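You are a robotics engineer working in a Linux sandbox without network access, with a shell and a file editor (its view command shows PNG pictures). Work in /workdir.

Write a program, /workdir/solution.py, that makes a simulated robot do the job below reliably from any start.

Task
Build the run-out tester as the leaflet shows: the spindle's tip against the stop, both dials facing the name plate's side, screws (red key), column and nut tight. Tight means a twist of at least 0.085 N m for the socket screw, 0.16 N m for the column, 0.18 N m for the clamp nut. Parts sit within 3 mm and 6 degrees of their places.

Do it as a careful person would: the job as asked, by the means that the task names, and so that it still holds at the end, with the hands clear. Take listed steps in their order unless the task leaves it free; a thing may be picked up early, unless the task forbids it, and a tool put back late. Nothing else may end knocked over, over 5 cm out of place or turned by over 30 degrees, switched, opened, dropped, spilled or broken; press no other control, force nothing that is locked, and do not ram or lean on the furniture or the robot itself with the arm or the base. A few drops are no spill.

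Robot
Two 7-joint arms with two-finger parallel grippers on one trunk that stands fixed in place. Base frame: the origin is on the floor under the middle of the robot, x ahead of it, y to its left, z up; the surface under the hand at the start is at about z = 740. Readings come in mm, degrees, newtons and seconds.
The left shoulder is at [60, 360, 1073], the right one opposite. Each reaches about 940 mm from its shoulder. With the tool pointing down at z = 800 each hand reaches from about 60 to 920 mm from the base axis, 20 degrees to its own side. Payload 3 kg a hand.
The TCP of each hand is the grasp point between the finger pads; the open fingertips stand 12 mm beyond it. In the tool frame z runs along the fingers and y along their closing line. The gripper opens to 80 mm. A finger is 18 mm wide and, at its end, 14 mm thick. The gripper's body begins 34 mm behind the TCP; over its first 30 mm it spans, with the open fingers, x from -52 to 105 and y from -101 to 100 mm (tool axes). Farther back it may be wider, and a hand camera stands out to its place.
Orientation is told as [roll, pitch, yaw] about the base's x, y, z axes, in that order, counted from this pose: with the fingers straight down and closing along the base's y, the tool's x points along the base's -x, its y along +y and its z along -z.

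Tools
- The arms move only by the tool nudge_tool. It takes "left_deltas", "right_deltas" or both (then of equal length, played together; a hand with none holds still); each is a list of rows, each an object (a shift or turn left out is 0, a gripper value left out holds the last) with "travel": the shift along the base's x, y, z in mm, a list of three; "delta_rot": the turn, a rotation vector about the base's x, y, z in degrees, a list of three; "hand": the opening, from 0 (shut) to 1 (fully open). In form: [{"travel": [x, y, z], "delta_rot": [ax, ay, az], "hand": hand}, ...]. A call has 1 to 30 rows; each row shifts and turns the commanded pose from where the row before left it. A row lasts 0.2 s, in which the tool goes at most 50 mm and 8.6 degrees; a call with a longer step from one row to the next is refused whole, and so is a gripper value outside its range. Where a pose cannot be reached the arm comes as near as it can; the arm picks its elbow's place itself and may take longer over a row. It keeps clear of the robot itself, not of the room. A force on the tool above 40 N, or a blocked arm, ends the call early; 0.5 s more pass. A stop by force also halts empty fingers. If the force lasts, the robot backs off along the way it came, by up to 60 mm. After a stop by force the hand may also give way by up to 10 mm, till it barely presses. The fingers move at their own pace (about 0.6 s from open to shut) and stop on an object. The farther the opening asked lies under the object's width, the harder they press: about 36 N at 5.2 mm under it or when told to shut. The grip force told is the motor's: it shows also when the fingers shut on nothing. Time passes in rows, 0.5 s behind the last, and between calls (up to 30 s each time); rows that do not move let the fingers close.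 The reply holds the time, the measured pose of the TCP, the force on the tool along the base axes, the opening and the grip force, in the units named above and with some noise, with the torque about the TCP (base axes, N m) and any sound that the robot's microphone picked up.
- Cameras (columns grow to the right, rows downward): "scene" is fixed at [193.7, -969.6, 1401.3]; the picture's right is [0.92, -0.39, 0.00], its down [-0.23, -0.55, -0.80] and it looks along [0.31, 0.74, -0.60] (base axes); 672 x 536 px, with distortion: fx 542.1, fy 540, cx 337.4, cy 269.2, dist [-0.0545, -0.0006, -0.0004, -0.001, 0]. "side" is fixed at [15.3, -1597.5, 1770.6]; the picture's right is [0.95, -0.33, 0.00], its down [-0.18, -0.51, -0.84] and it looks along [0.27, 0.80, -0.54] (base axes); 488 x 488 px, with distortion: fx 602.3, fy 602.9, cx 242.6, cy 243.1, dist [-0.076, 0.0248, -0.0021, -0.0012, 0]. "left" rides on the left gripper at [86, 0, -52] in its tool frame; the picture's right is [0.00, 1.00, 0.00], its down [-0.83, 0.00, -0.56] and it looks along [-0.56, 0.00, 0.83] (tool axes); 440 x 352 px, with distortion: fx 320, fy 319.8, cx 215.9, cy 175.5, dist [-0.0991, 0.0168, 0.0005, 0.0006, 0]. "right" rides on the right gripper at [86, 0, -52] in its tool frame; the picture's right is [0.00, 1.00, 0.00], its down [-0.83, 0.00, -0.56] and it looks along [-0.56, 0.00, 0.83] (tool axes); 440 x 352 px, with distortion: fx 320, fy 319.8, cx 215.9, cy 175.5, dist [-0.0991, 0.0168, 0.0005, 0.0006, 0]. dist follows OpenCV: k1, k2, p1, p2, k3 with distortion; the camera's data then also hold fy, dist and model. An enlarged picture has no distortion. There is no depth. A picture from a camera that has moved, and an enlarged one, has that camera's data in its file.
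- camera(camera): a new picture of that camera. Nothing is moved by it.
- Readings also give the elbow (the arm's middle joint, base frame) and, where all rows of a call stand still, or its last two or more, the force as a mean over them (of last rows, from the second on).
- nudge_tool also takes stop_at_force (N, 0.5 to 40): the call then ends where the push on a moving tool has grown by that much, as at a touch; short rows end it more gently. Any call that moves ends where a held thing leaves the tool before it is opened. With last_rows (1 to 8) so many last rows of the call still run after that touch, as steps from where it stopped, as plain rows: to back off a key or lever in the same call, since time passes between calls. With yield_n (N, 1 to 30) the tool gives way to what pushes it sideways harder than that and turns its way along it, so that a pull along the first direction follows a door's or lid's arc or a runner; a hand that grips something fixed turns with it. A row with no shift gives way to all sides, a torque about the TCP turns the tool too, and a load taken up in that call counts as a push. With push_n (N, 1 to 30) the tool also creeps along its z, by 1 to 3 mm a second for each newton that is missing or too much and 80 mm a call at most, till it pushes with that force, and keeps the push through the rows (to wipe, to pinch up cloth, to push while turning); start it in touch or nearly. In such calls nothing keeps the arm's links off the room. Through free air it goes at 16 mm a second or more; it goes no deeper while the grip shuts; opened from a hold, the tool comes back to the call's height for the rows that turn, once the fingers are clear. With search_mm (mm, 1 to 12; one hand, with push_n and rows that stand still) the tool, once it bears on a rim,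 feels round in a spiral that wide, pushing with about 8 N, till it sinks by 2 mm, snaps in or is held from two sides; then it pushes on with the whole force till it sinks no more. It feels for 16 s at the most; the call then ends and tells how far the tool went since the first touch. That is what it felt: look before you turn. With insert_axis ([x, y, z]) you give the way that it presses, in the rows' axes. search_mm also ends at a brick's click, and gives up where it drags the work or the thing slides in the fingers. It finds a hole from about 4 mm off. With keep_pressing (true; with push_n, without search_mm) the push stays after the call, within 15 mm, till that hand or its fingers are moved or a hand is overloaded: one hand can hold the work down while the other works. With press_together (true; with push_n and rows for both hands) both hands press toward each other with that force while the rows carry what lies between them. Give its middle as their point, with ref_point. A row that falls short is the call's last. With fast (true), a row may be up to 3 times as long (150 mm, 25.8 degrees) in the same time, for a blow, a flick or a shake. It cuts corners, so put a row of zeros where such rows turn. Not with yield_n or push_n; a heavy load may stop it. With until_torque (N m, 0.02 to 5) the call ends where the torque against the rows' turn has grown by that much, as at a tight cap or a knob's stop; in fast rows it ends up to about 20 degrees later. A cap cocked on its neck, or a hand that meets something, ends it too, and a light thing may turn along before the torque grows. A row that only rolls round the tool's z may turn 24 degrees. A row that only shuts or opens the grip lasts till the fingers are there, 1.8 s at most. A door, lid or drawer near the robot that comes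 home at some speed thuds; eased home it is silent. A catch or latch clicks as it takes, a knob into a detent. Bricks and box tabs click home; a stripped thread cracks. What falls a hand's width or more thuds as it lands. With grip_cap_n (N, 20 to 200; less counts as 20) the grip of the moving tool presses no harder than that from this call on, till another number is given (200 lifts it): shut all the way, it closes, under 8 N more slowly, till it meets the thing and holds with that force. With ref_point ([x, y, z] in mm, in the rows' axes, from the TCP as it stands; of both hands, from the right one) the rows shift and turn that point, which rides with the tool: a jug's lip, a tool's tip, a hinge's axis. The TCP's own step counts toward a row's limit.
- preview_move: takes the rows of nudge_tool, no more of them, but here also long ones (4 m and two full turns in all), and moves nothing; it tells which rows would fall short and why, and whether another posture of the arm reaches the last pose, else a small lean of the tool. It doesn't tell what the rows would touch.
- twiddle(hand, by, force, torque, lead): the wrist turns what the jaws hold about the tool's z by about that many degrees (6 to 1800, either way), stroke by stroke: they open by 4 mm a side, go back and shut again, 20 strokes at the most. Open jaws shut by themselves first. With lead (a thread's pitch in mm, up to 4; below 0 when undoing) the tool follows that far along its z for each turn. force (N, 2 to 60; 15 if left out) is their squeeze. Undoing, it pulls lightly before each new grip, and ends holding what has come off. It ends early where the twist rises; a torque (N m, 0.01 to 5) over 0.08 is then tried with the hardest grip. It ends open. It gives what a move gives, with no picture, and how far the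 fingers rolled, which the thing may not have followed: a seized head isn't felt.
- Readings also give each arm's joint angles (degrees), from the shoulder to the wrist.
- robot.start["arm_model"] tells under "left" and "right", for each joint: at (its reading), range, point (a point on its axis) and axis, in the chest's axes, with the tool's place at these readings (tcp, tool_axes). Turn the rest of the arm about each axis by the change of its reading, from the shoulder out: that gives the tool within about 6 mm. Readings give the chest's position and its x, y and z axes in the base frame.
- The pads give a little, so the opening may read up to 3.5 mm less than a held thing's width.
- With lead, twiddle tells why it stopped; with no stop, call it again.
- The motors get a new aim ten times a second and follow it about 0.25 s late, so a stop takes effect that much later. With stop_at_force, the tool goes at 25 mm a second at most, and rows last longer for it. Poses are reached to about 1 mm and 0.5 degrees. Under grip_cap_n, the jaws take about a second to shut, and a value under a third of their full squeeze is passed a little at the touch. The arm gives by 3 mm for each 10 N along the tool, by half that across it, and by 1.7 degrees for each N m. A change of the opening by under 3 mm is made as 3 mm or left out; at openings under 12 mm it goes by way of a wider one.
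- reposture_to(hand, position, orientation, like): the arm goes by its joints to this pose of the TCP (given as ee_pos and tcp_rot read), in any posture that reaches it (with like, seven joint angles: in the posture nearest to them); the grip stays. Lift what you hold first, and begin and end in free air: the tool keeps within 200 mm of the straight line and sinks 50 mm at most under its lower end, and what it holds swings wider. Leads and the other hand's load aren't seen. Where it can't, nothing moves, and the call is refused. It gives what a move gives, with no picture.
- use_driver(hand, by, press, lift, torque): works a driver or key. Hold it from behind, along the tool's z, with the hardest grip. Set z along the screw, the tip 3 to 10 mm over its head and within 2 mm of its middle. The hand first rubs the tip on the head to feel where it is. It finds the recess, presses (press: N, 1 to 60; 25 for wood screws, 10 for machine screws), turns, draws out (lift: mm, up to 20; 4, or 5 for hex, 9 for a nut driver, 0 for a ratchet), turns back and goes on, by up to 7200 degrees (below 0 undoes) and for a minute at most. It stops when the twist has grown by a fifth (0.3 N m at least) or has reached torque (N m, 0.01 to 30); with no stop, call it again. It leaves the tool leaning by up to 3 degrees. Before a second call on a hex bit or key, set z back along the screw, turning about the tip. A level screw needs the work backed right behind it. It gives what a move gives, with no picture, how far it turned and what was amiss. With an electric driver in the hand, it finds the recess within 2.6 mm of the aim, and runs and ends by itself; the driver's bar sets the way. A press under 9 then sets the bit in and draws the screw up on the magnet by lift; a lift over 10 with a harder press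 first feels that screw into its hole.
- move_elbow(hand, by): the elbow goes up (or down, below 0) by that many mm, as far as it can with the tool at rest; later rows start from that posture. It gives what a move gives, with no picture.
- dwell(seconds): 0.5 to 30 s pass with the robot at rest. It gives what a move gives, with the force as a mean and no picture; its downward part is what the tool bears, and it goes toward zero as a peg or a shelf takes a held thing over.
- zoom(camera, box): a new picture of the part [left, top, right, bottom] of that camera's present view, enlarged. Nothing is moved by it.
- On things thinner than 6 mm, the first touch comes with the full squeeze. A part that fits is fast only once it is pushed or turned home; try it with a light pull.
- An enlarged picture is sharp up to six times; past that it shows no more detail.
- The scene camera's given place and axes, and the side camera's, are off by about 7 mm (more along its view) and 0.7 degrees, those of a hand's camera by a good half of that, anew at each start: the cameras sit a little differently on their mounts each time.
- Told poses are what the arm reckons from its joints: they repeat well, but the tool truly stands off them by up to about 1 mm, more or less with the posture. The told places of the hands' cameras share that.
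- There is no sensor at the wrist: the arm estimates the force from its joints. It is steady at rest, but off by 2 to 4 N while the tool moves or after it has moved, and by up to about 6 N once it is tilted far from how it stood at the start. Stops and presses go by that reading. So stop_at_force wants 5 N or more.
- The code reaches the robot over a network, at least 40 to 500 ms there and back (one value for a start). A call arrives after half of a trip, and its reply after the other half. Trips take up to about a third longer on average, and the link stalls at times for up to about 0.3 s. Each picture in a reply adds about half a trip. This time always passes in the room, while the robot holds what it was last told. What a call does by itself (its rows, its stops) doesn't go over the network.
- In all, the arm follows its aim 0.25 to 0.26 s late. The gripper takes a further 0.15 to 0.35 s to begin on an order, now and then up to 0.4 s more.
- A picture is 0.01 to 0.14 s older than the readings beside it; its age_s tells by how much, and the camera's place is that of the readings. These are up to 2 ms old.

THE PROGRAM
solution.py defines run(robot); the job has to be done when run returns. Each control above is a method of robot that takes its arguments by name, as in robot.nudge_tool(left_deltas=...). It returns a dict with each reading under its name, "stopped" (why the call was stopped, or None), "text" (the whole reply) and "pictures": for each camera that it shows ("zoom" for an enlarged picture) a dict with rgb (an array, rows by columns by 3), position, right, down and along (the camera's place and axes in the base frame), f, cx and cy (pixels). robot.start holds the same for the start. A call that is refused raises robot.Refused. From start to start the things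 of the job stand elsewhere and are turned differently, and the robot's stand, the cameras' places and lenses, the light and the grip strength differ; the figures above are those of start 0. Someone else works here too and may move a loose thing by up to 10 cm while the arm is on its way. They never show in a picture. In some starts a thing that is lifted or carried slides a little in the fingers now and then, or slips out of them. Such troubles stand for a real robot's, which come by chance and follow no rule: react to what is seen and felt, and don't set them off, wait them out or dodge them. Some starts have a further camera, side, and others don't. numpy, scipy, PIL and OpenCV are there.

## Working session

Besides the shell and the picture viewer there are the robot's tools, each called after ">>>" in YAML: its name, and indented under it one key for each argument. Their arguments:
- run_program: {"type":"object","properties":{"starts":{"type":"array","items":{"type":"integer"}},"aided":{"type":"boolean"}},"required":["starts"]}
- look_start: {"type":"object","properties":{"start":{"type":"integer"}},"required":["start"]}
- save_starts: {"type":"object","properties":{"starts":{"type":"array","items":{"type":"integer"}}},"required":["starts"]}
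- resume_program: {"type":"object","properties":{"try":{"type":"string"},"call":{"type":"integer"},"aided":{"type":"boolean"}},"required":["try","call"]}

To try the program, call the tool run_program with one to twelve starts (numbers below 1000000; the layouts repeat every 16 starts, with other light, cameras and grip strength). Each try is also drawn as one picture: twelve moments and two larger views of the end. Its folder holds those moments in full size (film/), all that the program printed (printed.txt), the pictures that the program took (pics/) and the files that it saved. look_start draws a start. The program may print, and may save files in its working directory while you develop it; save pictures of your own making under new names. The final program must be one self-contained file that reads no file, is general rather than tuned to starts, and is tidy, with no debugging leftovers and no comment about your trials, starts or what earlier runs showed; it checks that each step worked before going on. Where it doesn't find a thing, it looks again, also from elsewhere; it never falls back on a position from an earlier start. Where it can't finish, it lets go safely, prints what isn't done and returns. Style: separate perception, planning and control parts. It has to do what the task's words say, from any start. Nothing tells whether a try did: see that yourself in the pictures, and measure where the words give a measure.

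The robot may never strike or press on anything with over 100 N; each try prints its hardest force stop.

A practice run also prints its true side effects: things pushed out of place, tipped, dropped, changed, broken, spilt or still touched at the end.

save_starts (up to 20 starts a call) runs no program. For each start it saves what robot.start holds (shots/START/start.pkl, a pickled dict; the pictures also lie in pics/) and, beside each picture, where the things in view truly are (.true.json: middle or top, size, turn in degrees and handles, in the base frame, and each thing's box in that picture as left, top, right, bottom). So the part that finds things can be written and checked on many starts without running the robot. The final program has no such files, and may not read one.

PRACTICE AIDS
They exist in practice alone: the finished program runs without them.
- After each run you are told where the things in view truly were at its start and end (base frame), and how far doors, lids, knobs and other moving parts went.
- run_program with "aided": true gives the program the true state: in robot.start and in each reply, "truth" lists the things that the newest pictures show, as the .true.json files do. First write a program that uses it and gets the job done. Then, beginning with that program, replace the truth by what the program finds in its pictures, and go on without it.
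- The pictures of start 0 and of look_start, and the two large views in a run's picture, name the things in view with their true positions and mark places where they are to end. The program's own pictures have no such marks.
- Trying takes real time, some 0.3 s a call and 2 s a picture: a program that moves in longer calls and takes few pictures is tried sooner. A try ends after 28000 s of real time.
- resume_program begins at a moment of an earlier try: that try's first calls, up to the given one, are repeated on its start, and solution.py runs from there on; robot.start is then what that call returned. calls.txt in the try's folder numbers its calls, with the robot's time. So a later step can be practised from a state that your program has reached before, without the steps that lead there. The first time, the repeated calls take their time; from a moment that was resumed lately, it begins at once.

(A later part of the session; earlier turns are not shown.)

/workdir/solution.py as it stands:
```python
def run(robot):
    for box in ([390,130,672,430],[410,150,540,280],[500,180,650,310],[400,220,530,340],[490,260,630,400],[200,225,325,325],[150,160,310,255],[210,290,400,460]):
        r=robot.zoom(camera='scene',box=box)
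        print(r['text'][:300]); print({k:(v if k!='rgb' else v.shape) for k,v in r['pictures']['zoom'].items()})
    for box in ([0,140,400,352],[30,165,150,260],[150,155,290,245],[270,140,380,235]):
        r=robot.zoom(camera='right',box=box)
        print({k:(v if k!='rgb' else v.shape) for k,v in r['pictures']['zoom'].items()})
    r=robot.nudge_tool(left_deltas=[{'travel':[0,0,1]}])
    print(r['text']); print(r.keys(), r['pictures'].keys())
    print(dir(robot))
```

>>> run_program:
  starts: [0]

```text
start 0: the program ran to its end; ended at 4 s after 13 calls; force stops 0; side effects: none; picture: runs/002_start0/film.png
truly, at the start (base frame, mm): tester base middle [395.0, -119.0, 751.0], turned 90.0 degrees; vee block middle [475.0, 267.0, 767.0], turned -101.0 degrees; vee block middle [272.0, 173.0, 767.0], turned 28.0 degrees; end stop middle [441.0, 128.0, 782.0], turned -95.0 degrees; guide rod middle [436.0, 68.0, 800.0], turned -95.0 degrees; test spindle middle [528.0, 146.0, 770.0], turned 172.0 degrees; height sleeve middle [442.0, -300.0, 775.0], turned 127.0 degrees; gauge arm middle [325.0, -364.0, 766.0], turned -179.0 degrees; thrust washer middle [258.0, -363.0, 752.0], turned 160.0 degrees; dial indicator middle [480.0, -353.0, 759.0], turned 11.0 degrees; dial indicator middle [413.0, -548.0, 759.0], turned -137.0 degrees; socket screw middle [375.0, 236.0, 754.0], turned 131.0 degrees; socket screw middle [382.0, 200.0, 754.0], turned 50.0 degrees; column middle [363.0, -467.0, 762.0], turned 143.0 degrees; clamp nut middle [296.0, -497.0, 760.0], turned 92.0 degrees; run-out tester leaflet middle [775.0, -421.0, 873.0], turned -81.0 degrees
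truly, at the end (base frame, mm): tester base middle [395.0, -119.0, 751.0], turned 90.0 degrees; vee block middle [475.0, 267.0, 767.0], turned -101.0 degrees; vee block middle [272.0, 173.0, 767.0], turned 28.0 degrees; end stop middle [441.0, 128.0, 782.0], turned -95.0 degrees; guide rod middle [436.0, 68.0, 800.0], turned -95.0 degrees; test spindle middle [528.0, 146.0, 770.0], turned 172.0 degrees; height sleeve middle [442.0, -300.0, 775.0], turned 127.0 degrees; gauge arm middle [325.0, -364.0, 766.0], turned -179.0 degrees; thrust washer middle [258.0, -363.0, 752.0], turned 160.0 degrees; dial indicator middle [480.0, -353.0, 759.0], turned 11.0 degrees; dial indicator middle [413.0, -548.0, 759.0], turned -137.0 degrees; socket screw middle [375.0, 236.0, 754.0], turned 131.0 degrees; socket screw middle [382.0, 200.0, 754.0], turned 50.0 degrees; column middle [363.0, -467.0, 762.0], turned 143.0 degrees; clamp nut middle [296.0, -497.0, 760.0], turned 92.0 degrees; run-out tester leaflet middle [775.0, -421.0, 873.0], turned -81.0 degrees
'cy': 150.0, 'age_s': 0.029, 'rgb': (351, 440, 3)}
{'position': array([ 469.3, -382.7, 1080. ]), 'right': array([-1.4e-03,  1.0e+00,  9.0e-04]), 'down': array([8.270e-01, 6.000e-04, 5.622e-01]), 'along': array([ 0.5622,  0.0016, -0.827 ]), 'f': 1101.7, 'cx': 667.7, 'cy': 42.5, 'age_s': 0.056, 'rgb': (351, 440, 3)}
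{'position': array([ 469.3, -382.7, 1080. ]), 'right': array([-1.4e-03,  1.0e+00,  9.0e-04]), 'down': array([8.270e-01, 6.000e-04, 5.622e-01]), 'along': array([ 0.5622,  0.0016, -0.827 ]), 'f': 996.1, 'cx': 207.0, 'cy': 98.2, 'age_s': 0.029, 'rgb': (351, 440, 3)}
{'position': array([ 469.3, -382.7, 1080. ]), 'right': array([-1.4e-03,  1.0e+00,  9.0e-04]), 'down': array([8.270e-01, 6.000e-04, 5.622e-01]), 'along': array([ 0.5622,  0.0016, -0.827 ]), 'f': 1147.7, 'cx': -180.2, 'cy': 130.9, 'age_s': 0.046, 'rgb': (351, 440, 3)}
t: 3.9
left_ee_pos: [545.0, 110.7, 1073.8]
left_tcp_rot: [0.0, 0.0, 0.0]
left_contact_force: [-0.2, 0.0, -0.3]
left_wrist_torque: [0.04, -0.02, -0.04]
left_grip_width: 80.0
left_finger_force: 0.1
left_joint angles: [21.2, -0.5, 6.0, 118.7, 0.0, 61.8, 27.2]
left_elbow: [130.9, 322.9, 1390.0]
right_ee_pos: [555.9, -383.3, 1028.8]
right_tcp_rot: [0.0, 0.0, 0.0]
right_contact_force: [0.0, 0.1, 0.1]
right_wrist_torque: [-0.02, 0.01, 0.0]
right_grip_width: 80.0
right_finger_force: 0.1
right_joint angles: [-3.7, -5.9, 1.0, 132.0, 0.1, 53.8, -2.8]
right_elbow: [110.1, -362.0, 1395.9]
left joints allow a turn about the tool's z of: [230.0, -90.0]
chest position: [-0.1, 0.1, 1073.0]
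chest axes: [[1.0, 0.0, 0.0], [0.0, 1.0, 0.0], [0.0, 0.0, 1.0]]
dict_keys(['stopped', 'text', 't', 'left_ee_pos', 'left_tcp_rot', 'left_contact_force', 'left_wrist_torque', 'left_grip_width', 'left_finger_force', 'left_joint angles', 'left_elbow', 'right_ee_pos', 'right_tcp_rot', 'right_contact_force', 'right_wrist_torque', 'right_grip_width', 'right_finger_force', 'right_joint angles', 'right_elbow', "left joints allow a turn about the tool's z of", 'chest position', 'chest axes', 'pictures']) dict_keys([])
['Refused', '__class__', '__delattr__', '__dict__', '__dir__', '__doc__', '__eq__', '__firstlineno__', '__format__', '__ge__', '__getattr__', '__getattribute__', '__getstate__', '__gt__', '__hash__', '__init__', '__init_subclass__', '__le__', '__lt__', '__module__', '__ne__', '__new__', '__reduce__', '__reduce_ex__', '__repr__', '__setattr__', '__sizeof__', '__static_attributes__', '__str__', '__subclasshook__', '__weakref__', '_answer', '_n', 'start']
```

```bash
cd /workdir; ls -R runs; cat runs/002_start0/printed.txt | head -30; cat runs/002_start0/calls.txt
```

```text
runs:
002_start0

runs/002_start0:
calls.txt
film
film.png
pics
printed.txt
solution.py

runs/002_start0/film:
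00_0s.png
01_0s.png
02_0s.png
03_0s.png
04_0s.png
05_0s.png
06_4s.png
07_4s.png
08_4s.png
09_4s.png
10_4s.png
11_4s.png

runs/002_start0/pics:
000_left.json
000_left.png
000_right.json
000_right.png
000_scene.json
000_scene.png
000_side.json
000_side.png
001_zoom.json
001_zoom.png
002_zoom.json
002_zoom.png
003_zoom.json
003_zoom.png
004_zoom.json
004_zoom.png
005_zoom.json
005_zoom.png
006_zoom.json
006_zoom.png
007_zoom.json
007_zoom.png
008_zoom.json
008_zoom.png
009_zoom.json
009_zoom.png
010_zoom.json
010_zoom.png
011_zoom.json
011_zoom.png
012_zoom.json
012_zoom.png
1.74 times; it has an f, cx and cy of its own
{'position': array([ 193.7, -969.6, 1401.3]), 'right': array([ 0.9216, -0.3882,  0.    ]), 'down': array([-0.2316, -0.5497, -0.8026]), 'along': array([ 0.3116,  0.7397, -0.5965]), 'f': 940.6, 'cx': 58.1, 'cy': 248.9, 'age_s': 0.063, 'rgb': (538, 672, 3)}
4.08 times; it has an f, cx and cy of its own
{'position': array([ 193.7, -969.6, 1401.3]), 'right': array([ 0.9216, -0.3882,  0.    ]), 'down': array([-0.2316, -0.5497, -0.8026]), 'along': array([ 0.3116,  0.7397, -0.5965]), 'f': 2209.9, 'cx': -230.0, 'cy': 492.9, 'age_s': 0.057, 'rgb': (538, 672, 3)}
4.03 times; it has an f, cx and cy of its own
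{'position': array([ 193.7, -969.6, 1401.3]), 'right': array([ 0.9216, -0.3882,  0.    ]), 'down': array([-0.2316, -0.5497, -0.8026]), 'along': array([ 0.3116,  0.7397, -0.5965]), 'f': 2186.2, 'cx': -638.4, 'cy': 368.7, 'age_s': 0.06, 'rgb': (538, 672, 3)}
4.42 times; it has an f, cx and cy of its own
{'position': array([ 193.7, -969.6, 1401.3]), 'right': array([ 0.9216, -0.3882,  0.    ]), 'down': array([-0.2316, -0.5497, -0.8026]), 'along': array([ 0.3116,  0.7397, -0.5965]), 'f': 2398.2, 'cx': -232.7, 'cy': 220.1, 'age_s': 0.044, 'rgb': (538, 672, 3)}
3.74 times; it has an f, cx and cy of its own
{'position': array([ 193.7, -969.6, 1401.3]), 'right': array([ 0.9216, -0.3882,  0.    ]), 'down': array([-0.2316, -0.5497, -0.8026]), 'along': array([ 0.3116,  0.7397, -0.5965]), 'f': 2029.8, 'cx': -511.3, 'cy': 34.9, 'age_s': 0.094, 'rgb': (538, 672, 3)}
5.34 times; it has an f, cx and cy of its own
{'position': array([ 193.7, -969.6, 1401.3]), 'right': array([ 0.9216, -0.3882,  0.    ]), 'down': array([-0.2316, -0.5497, -0.8026]), 'along': array([ 0.3116,  0.7397, -0.5965]), 'f': 2893.5, 'cx': 736.9, 'cy': 237.3, 'age_s': 0.088, 'rgb': (538, 672, 3)}
4.16 times; it has an f, cx and cy of its own
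{'position': array([ 193.7, -969.6, 1401.3]), 'right': array([ 0.9216, -0.3882,  0.    ]), 'down': array([-0.2316, -0.5497, -0.8026]), 'along': array([ 0.3116,  0.7397, -0.5965]), 'f': 2256.6, 'cx': 785.8, 'cy': 528.3, 'age_s': 0.071, 'rgb': (538, 672, 3)}
3.12 times; it has an f, cx and cy of its own
{'position': array([ 193.7, -969.6, 1401.3]), 'right': array([ 0.9216, -0.3882,  0.    ]), 'down': array([-0.2316, -0.5497, -0.8026]), 'along': array([ 0.3116,  0.7397, -0.5965]), 'f': 1689.0, 'cx': 437.8, 'cy': -65.1, 'age_s': 0.075, 'rgb': (538, 672, 3)}
{'position': array([ 469.3, -382.7, 1080. ]), 'right': array([-0.0014,  1.    ,  0.001 ]), 'down': array([8.270e-01, 6.000e-04, 5.622e-01]), 'along': array([ 0.5622,  0.0016, -0.827 ]), 'f': 327.7, 'cx': 239.1, 'cy': 150.0, 'age_s': 0.029, 'rgb': (351, 440, 3)}
{'position': array([ 469.3, -382.7, 1080. ]), 'right': array([-1.4e-03,  1.0e+00,  9.0e-04]), 'down': array([8.270e-01, 6.000e-04, 5.622e-01]), 'along': array([ 0.5622,  0.0016, -0.827 ]), 'f': 1101.7, 'cx': 667.7, 'cy': 42.5, 'age_s': 0.056, 'rgb': (351, 440, 3)}
{'position': array([ 469.3, -382.7, 1080. ]), 'right': array([-1.4e-03,  1.0e+00,  9.0e-04]), 'down': array([8.270e-01, 6.000e-04, 5.622e-01]), 'along': array([ 0.5622,  0.0016, -0.827 ]), 'f': 996.1, 'cx': 207.0, 'cy': 98.2, 'age_s': 0.029, 'rgb': (351, 440, 3)}
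{'position': array([ 469.3, -382.7, 1080. ]), 'right': array([-1.4e-03,  1.0e+00,  9.0e-04]), 'down': array([8.270e-01, 6.000e-04, 5.622e-01]), 'along': array([ 0.5622,  0.0016, -0.827 ]), 'f': 1147.7, 'cx': -180.2, 'cy': 130.9, 'age_s': 0.046, 'rgb': (351, 440, 3)}
t: 3.9
left_ee_pos: [545.0, 110.7, 1073.8]
left_tcp_rot: [0.0, 0.0, 0.0]
left_contact_force: [-0.2, 0.0, -0.3]
left_wrist_torque: [0.04, -0.02, -0.04]
left_grip_width: 80.0
left_finger_force: 0.1
left_joint angles: [21.2, -0.5, 6.0, 118.7, 0.0, 61.8, 27.2]
left_elbow: [130.9, 322.9, 1390.0]
right_ee_pos: [555.9, -383.3, 1028.8]
1 0.1 s zoom
2 0.4 s zoom
3 0.7 s zoom
4 0.9 s zoom
5 1.1 s zoom
6 1.4 s zoom
7 1.7 s zoom
8 1.9 s zoom
9 2.2 s zoom
10 2.4 s zoom
11 2.7 s zoom
12 2.9 s zoom
13 3.9 s nudge_tool
```

View /workdir/runs/002_start0/pics/001_zoom.png

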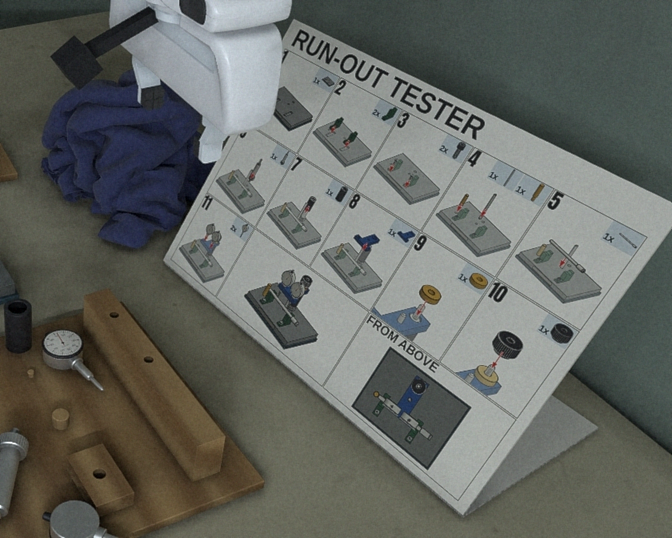

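View /workdir/runs/002_start0/pics/006_zoom.png

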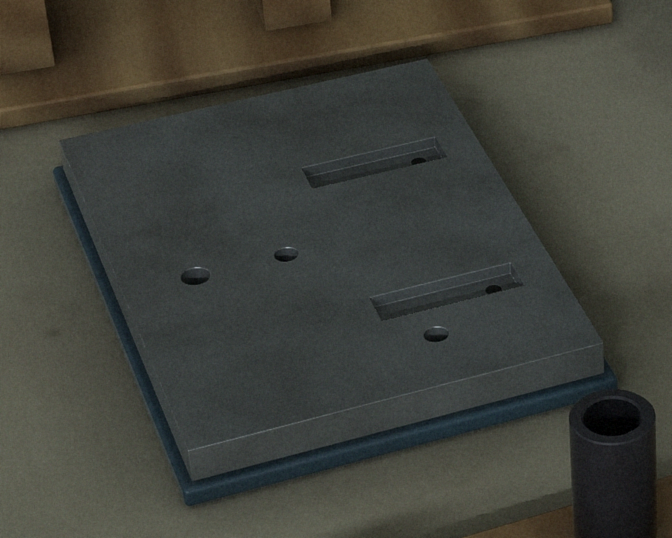

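View /workdir/runs/002_start0/pics/007_zoom.png

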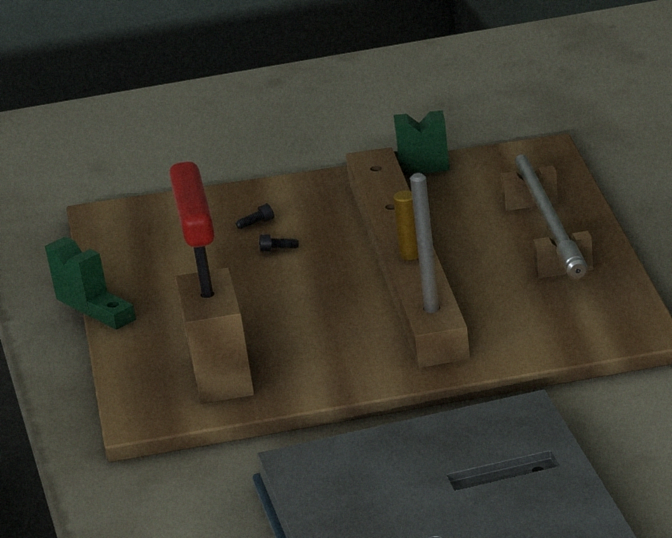

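View /workdir/runs/002_start0/pics/008_zoom.png

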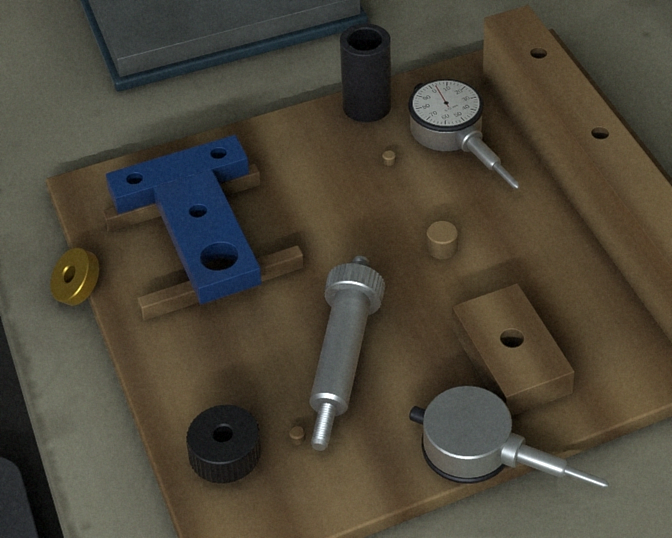

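View /workdir/runs/002_start0/film.png

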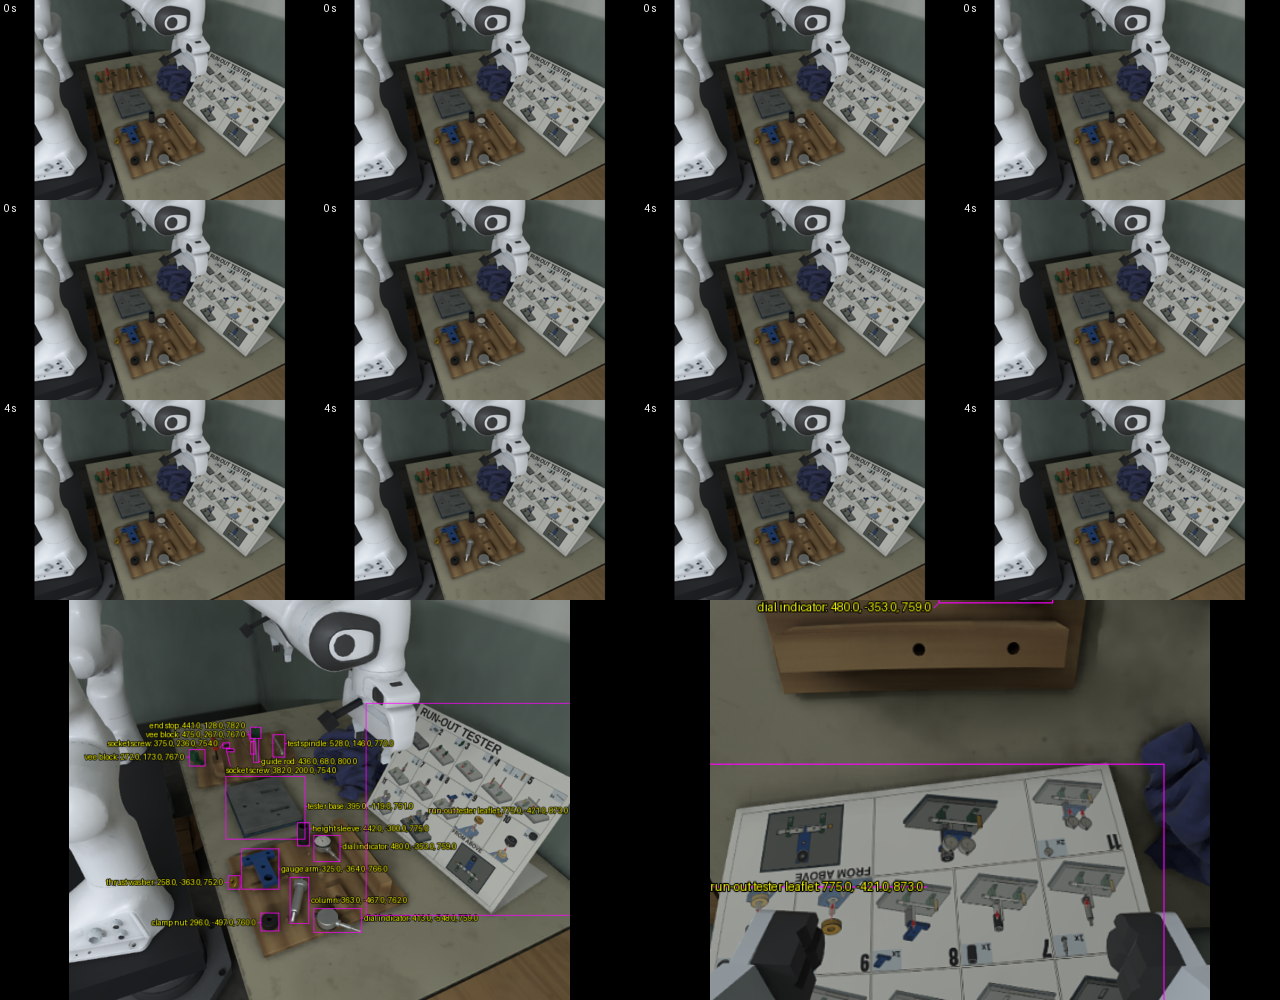

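```bash
cd /workdir; mkdir -p dev; cat > dev/mini.py <<'E'
import numpy as np
from scipy.spatial.transform import Rotation as Rot
R0=np.diag([-1.,1,-1])
class A:
    def __init__(s,robot): s.r=robot; s.last=robot.start
    def pose(s,h):
        return np.array(s.last[h+'_ee_pos'],float), Rot.from_euler('xyz',s.last[h+'_tcp_rot'],degrees=True).as_matrix()@R0
    def goto(s,h,p,R=None,hand=None,step=45,**kw):
        p0,Ra=s.pose(h); R=Ra if R is None else R
        d=np.array(p,float)-p0; rv=Rot.from_matrix(R@Ra.T).as_rotvec(degrees=True)
        n=int(max(1,np.ceil(np.linalg.norm(d)/step),np.ceil(np.linalg.norm(rv)/8.4)))
        row={'travel':(d/n).tolist(),'delta_rot':(rv/n).tolist()}
        if hand is not None: row['hand']=hand
        while n>0:
            k=min(n,30); n-=k
            s.last=s.r.nudge_tool(**{h+'_deltas':[row]*k},**kw)
        if s.last['stopped']: print('STOP',s.last['stopped'])
        return s.last
def rpy(r,p,y): return Rot.from_euler('xyz',[r,p,y],degrees=True).as_matrix()@R0
def proj(c,P):
    d=np.array(P,float)-c['position']; z=d@c['along']; x=d@c['right']/z; y=d@c['down']/z
    if 'dist' in c:
        k1,k2,p1,p2,k3=c['dist']; r2=x*x+y*y; g=1+k1*r2+k2*r2*r2
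        x,y=x*g+2*p1*x*y+p2*(r2+2*x*x), y*g+p1*(r2+2*y*y)+2*p2*x*y
    return np.array([c['cx']+c['f']*x,c['cy']+c.get('fy',c['f'])*y])
E
cat dev/mini.py > solution.py; cat >> solution.py <<'E'
def run(robot):
    a=A(robot)
    a.goto('right',[500,-420,1010],rpy(0,-28,9))
    print(a.last['text'])
    c=robot.camera(camera='right')['pictures']['right']
    for y in (60,130,200,270):
        for x in (70,170,270,370):
            robot.zoom(camera='right',box=[x-56,y-45,x+56,y+45])
E
```

```text
(no output)
```

>>> run_program:
  starts: [0]

```text
start 0: the program ran to its end; ended at 6 s after 18 calls; force stops 0; side effects: none; picture: runs/003_start0/film.png
truly, at the start (base frame, mm): tester base middle [395.0, -119.0, 751.0], turned 90.0 degrees; vee block middle [475.0, 267.0, 767.0], turned -101.0 degrees; vee block middle [272.0, 173.0, 767.0], turned 28.0 degrees; end stop middle [441.0, 128.0, 782.0], turned -95.0 degrees; guide rod middle [436.0, 68.0, 800.0], turned -95.0 degrees; test spindle middle [528.0, 146.0, 770.0], turned 172.0 degrees; height sleeve middle [442.0, -300.0, 775.0], turned 127.0 degrees; gauge arm middle [325.0, -364.0, 766.0], turned -179.0 degrees; thrust washer middle [258.0, -363.0, 752.0], turned 160.0 degrees; dial indicator middle [480.0, -353.0, 759.0], turned 11.0 degrees; dial indicator middle [413.0, -548.0, 759.0], turned -137.0 degrees; socket screw middle [375.0, 236.0, 754.0], turned 131.0 degrees; socket screw middle [382.0, 200.0, 754.0], turned 50.0 degrees; column middle [363.0, -467.0, 762.0], turned 143.0 degrees; clamp nut middle [296.0, -497.0, 760.0], turned 92.0 degrees; run-out tester leaflet middle [775.0, -421.0, 873.0], turned -81.0 degrees
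truly, at the end (base frame, mm): tester base middle [395.0, -119.0, 751.0], turned 90.0 degrees; vee block middle [475.0, 267.0, 767.0], turned -101.0 degrees; vee block middle [272.0, 173.0, 767.0], turned 28.0 degrees; end stop middle [441.0, 128.0, 782.0], turned -95.0 degrees; guide rod middle [436.0, 68.0, 800.0], turned -95.0 degrees; test spindle middle [528.0, 146.0, 770.0], turned 172.0 degrees; height sleeve middle [442.0, -300.0, 775.0], turned 127.0 degrees; gauge arm middle [325.0, -364.0, 766.0], turned -179.0 degrees; thrust washer middle [258.0, -363.0, 752.0], turned 160.0 degrees; dial indicator middle [480.0, -353.0, 759.0], turned 11.0 degrees; dial indicator middle [413.0, -548.0, 759.0], turned -137.0 degrees; socket screw middle [375.0, 236.0, 754.0], turned 131.0 degrees; socket screw middle [382.0, 200.0, 754.0], turned 50.0 degrees; column middle [363.0, -467.0, 762.0], turned 143.0 degrees; clamp nut middle [296.0, -497.0, 760.0], turned 92.0 degrees; gauge board middle [418.0, -417.0, 768.0], turned -89.0 degrees
t: 1.4
left_ee_pos: [545.3, 110.7, 1072.6]
left_tcp_rot: [0.0, 0.0, 0.0]
left_contact_force: [0.7, 0.8, -0.6]
left_wrist_torque: [-0.05, 0.03, 0.0]
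left_grip_width: 80.0
left_finger_force: 0.0
left_joint angles: [21.3, -0.4, 5.9, 118.8, 0.0, 61.6, 27.2]
left_elbow: [130.9, 322.9, 1390.0]
right_ee_pos: [500.1, -420.4, 1009.2]
right_tcp_rot: [0.0, -28.1, 9.2]
right_contact_force: [-1.8, 0.4, 1.9]
right_wrist_torque: [-0.12, -0.16, 0.21]
right_grip_width: 80.0
right_finger_force: 0.1
right_joint angles: [4.0, -21.4, -11.9, 160.9, 16.1, 13.7, -32.1]
right_elbow: [21.0, -380.1, 1397.1]
right joints allow a turn about the tool's z of: [180.0, -240.0]
chest position: [0.1, 0.2, 1073.0]
chest axes: [[1.0, -0.0001, -0.0002], [0.0001, 1.0, -0.0001], [0.0002, 0.0001, 1.0]]
```

```bash
cd /workdir; cat > dev/mont.py <<'E'
import sys, glob
from PIL import Image, ImageDraw
def mont(files,out,cols=4,rot=False,w=None,label=True):
    ims=[Image.open(f).convert('RGB') for f in files]
    if rot: ims=[i.rotate(180) for i in ims]
    if w: ims=[i.resize((w,int(i.height*w/i.width)),Image.LANCZOS) for i in ims]
    W=max(i.width for i in ims);H=max(i.height for i in ims)
    rows=(len(ims)+cols-1)//cols
    M=Image.new('RGB',(W*cols,H*rows))
    for k,i in enumerate(ims):
        if label: ImageDraw.Draw(i).text((3,3),files[k].split('/')[-1],fill=(255,255,0))
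        M.paste(i,((k%cols)*W,(k//cols)*H))
    M.save(out)
if __name__=='__main__':
    import argparse
    p=argparse.ArgumentParser();p.add_argument('out');p.add_argument('files',nargs='+');p.add_argument('-c',type=int,default=4);p.add_argument('-r',action='store_true');p.add_argument('-w',type=int)
    a=p.parse_args();mont(a.files,a.out,a.c,a.r,a.w)
E
ls runs/003_start0/pics; python3 dev/mont.py /tmp/m.png $(ls -r runs/003_start0/pics/*zoom.png) -r
```

```text
000_left.json
000_left.png
000_right.json
000_right.png
000_scene.json
000_scene.png
000_side.json
000_side.png
002_right.json
002_right.png
003_zoom.json
003_zoom.png
004_zoom.json
004_zoom.png
005_zoom.json
005_zoom.png
006_zoom.json
006_zoom.png
007_zoom.json
007_zoom.png
008_zoom.json
008_zoom.png
009_zoom.json
009_zoom.png
010_zoom.json
010_zoom.png
011_zoom.json
011_zoom.png
012_zoom.json
012_zoom.png
013_zoom.json
013_zoom.png
014_zoom.json
014_zoom.png
015_zoom.json
015_zoom.png
016_zoom.json
016_zoom.png
018_zoom.json
018_zoom.png
019_zoom.json
019_zoom.png
```

View /tmp/m.png

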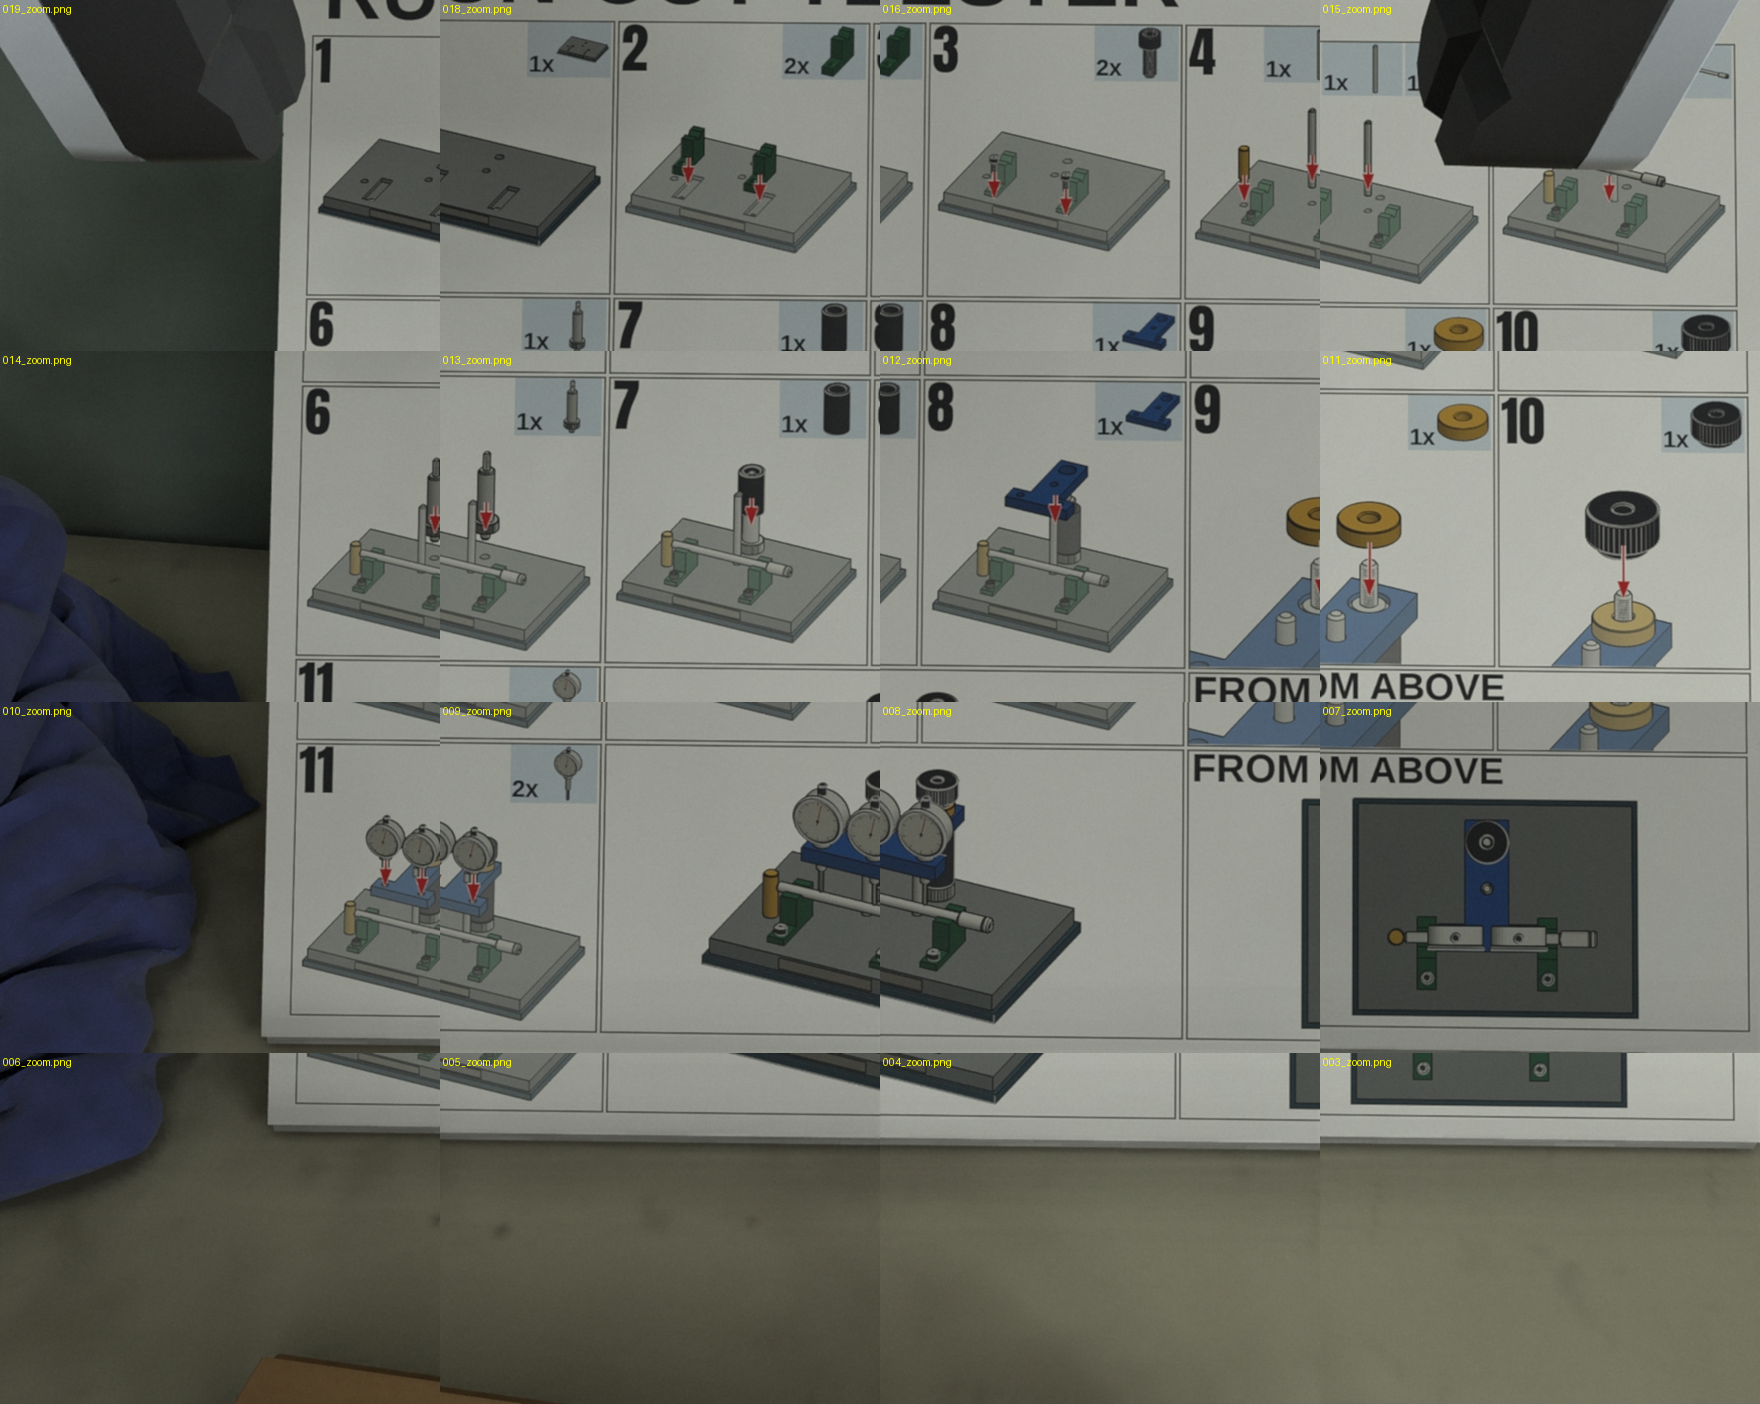

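```bash
cd /workdir; python3 dev/mont.py /tmp/m.png $(for i in 1 2 3 4 5 6 7 8 9; do echo shots/$i/pics/000_scene.png; done) -c 3; python3 dev/mont.py /tmp/m2.png $(for i in 10 11 12 13 14 15; do echo shots/$i/pics/000_scene.png; done) -c 3
```

```text
(no output)
```

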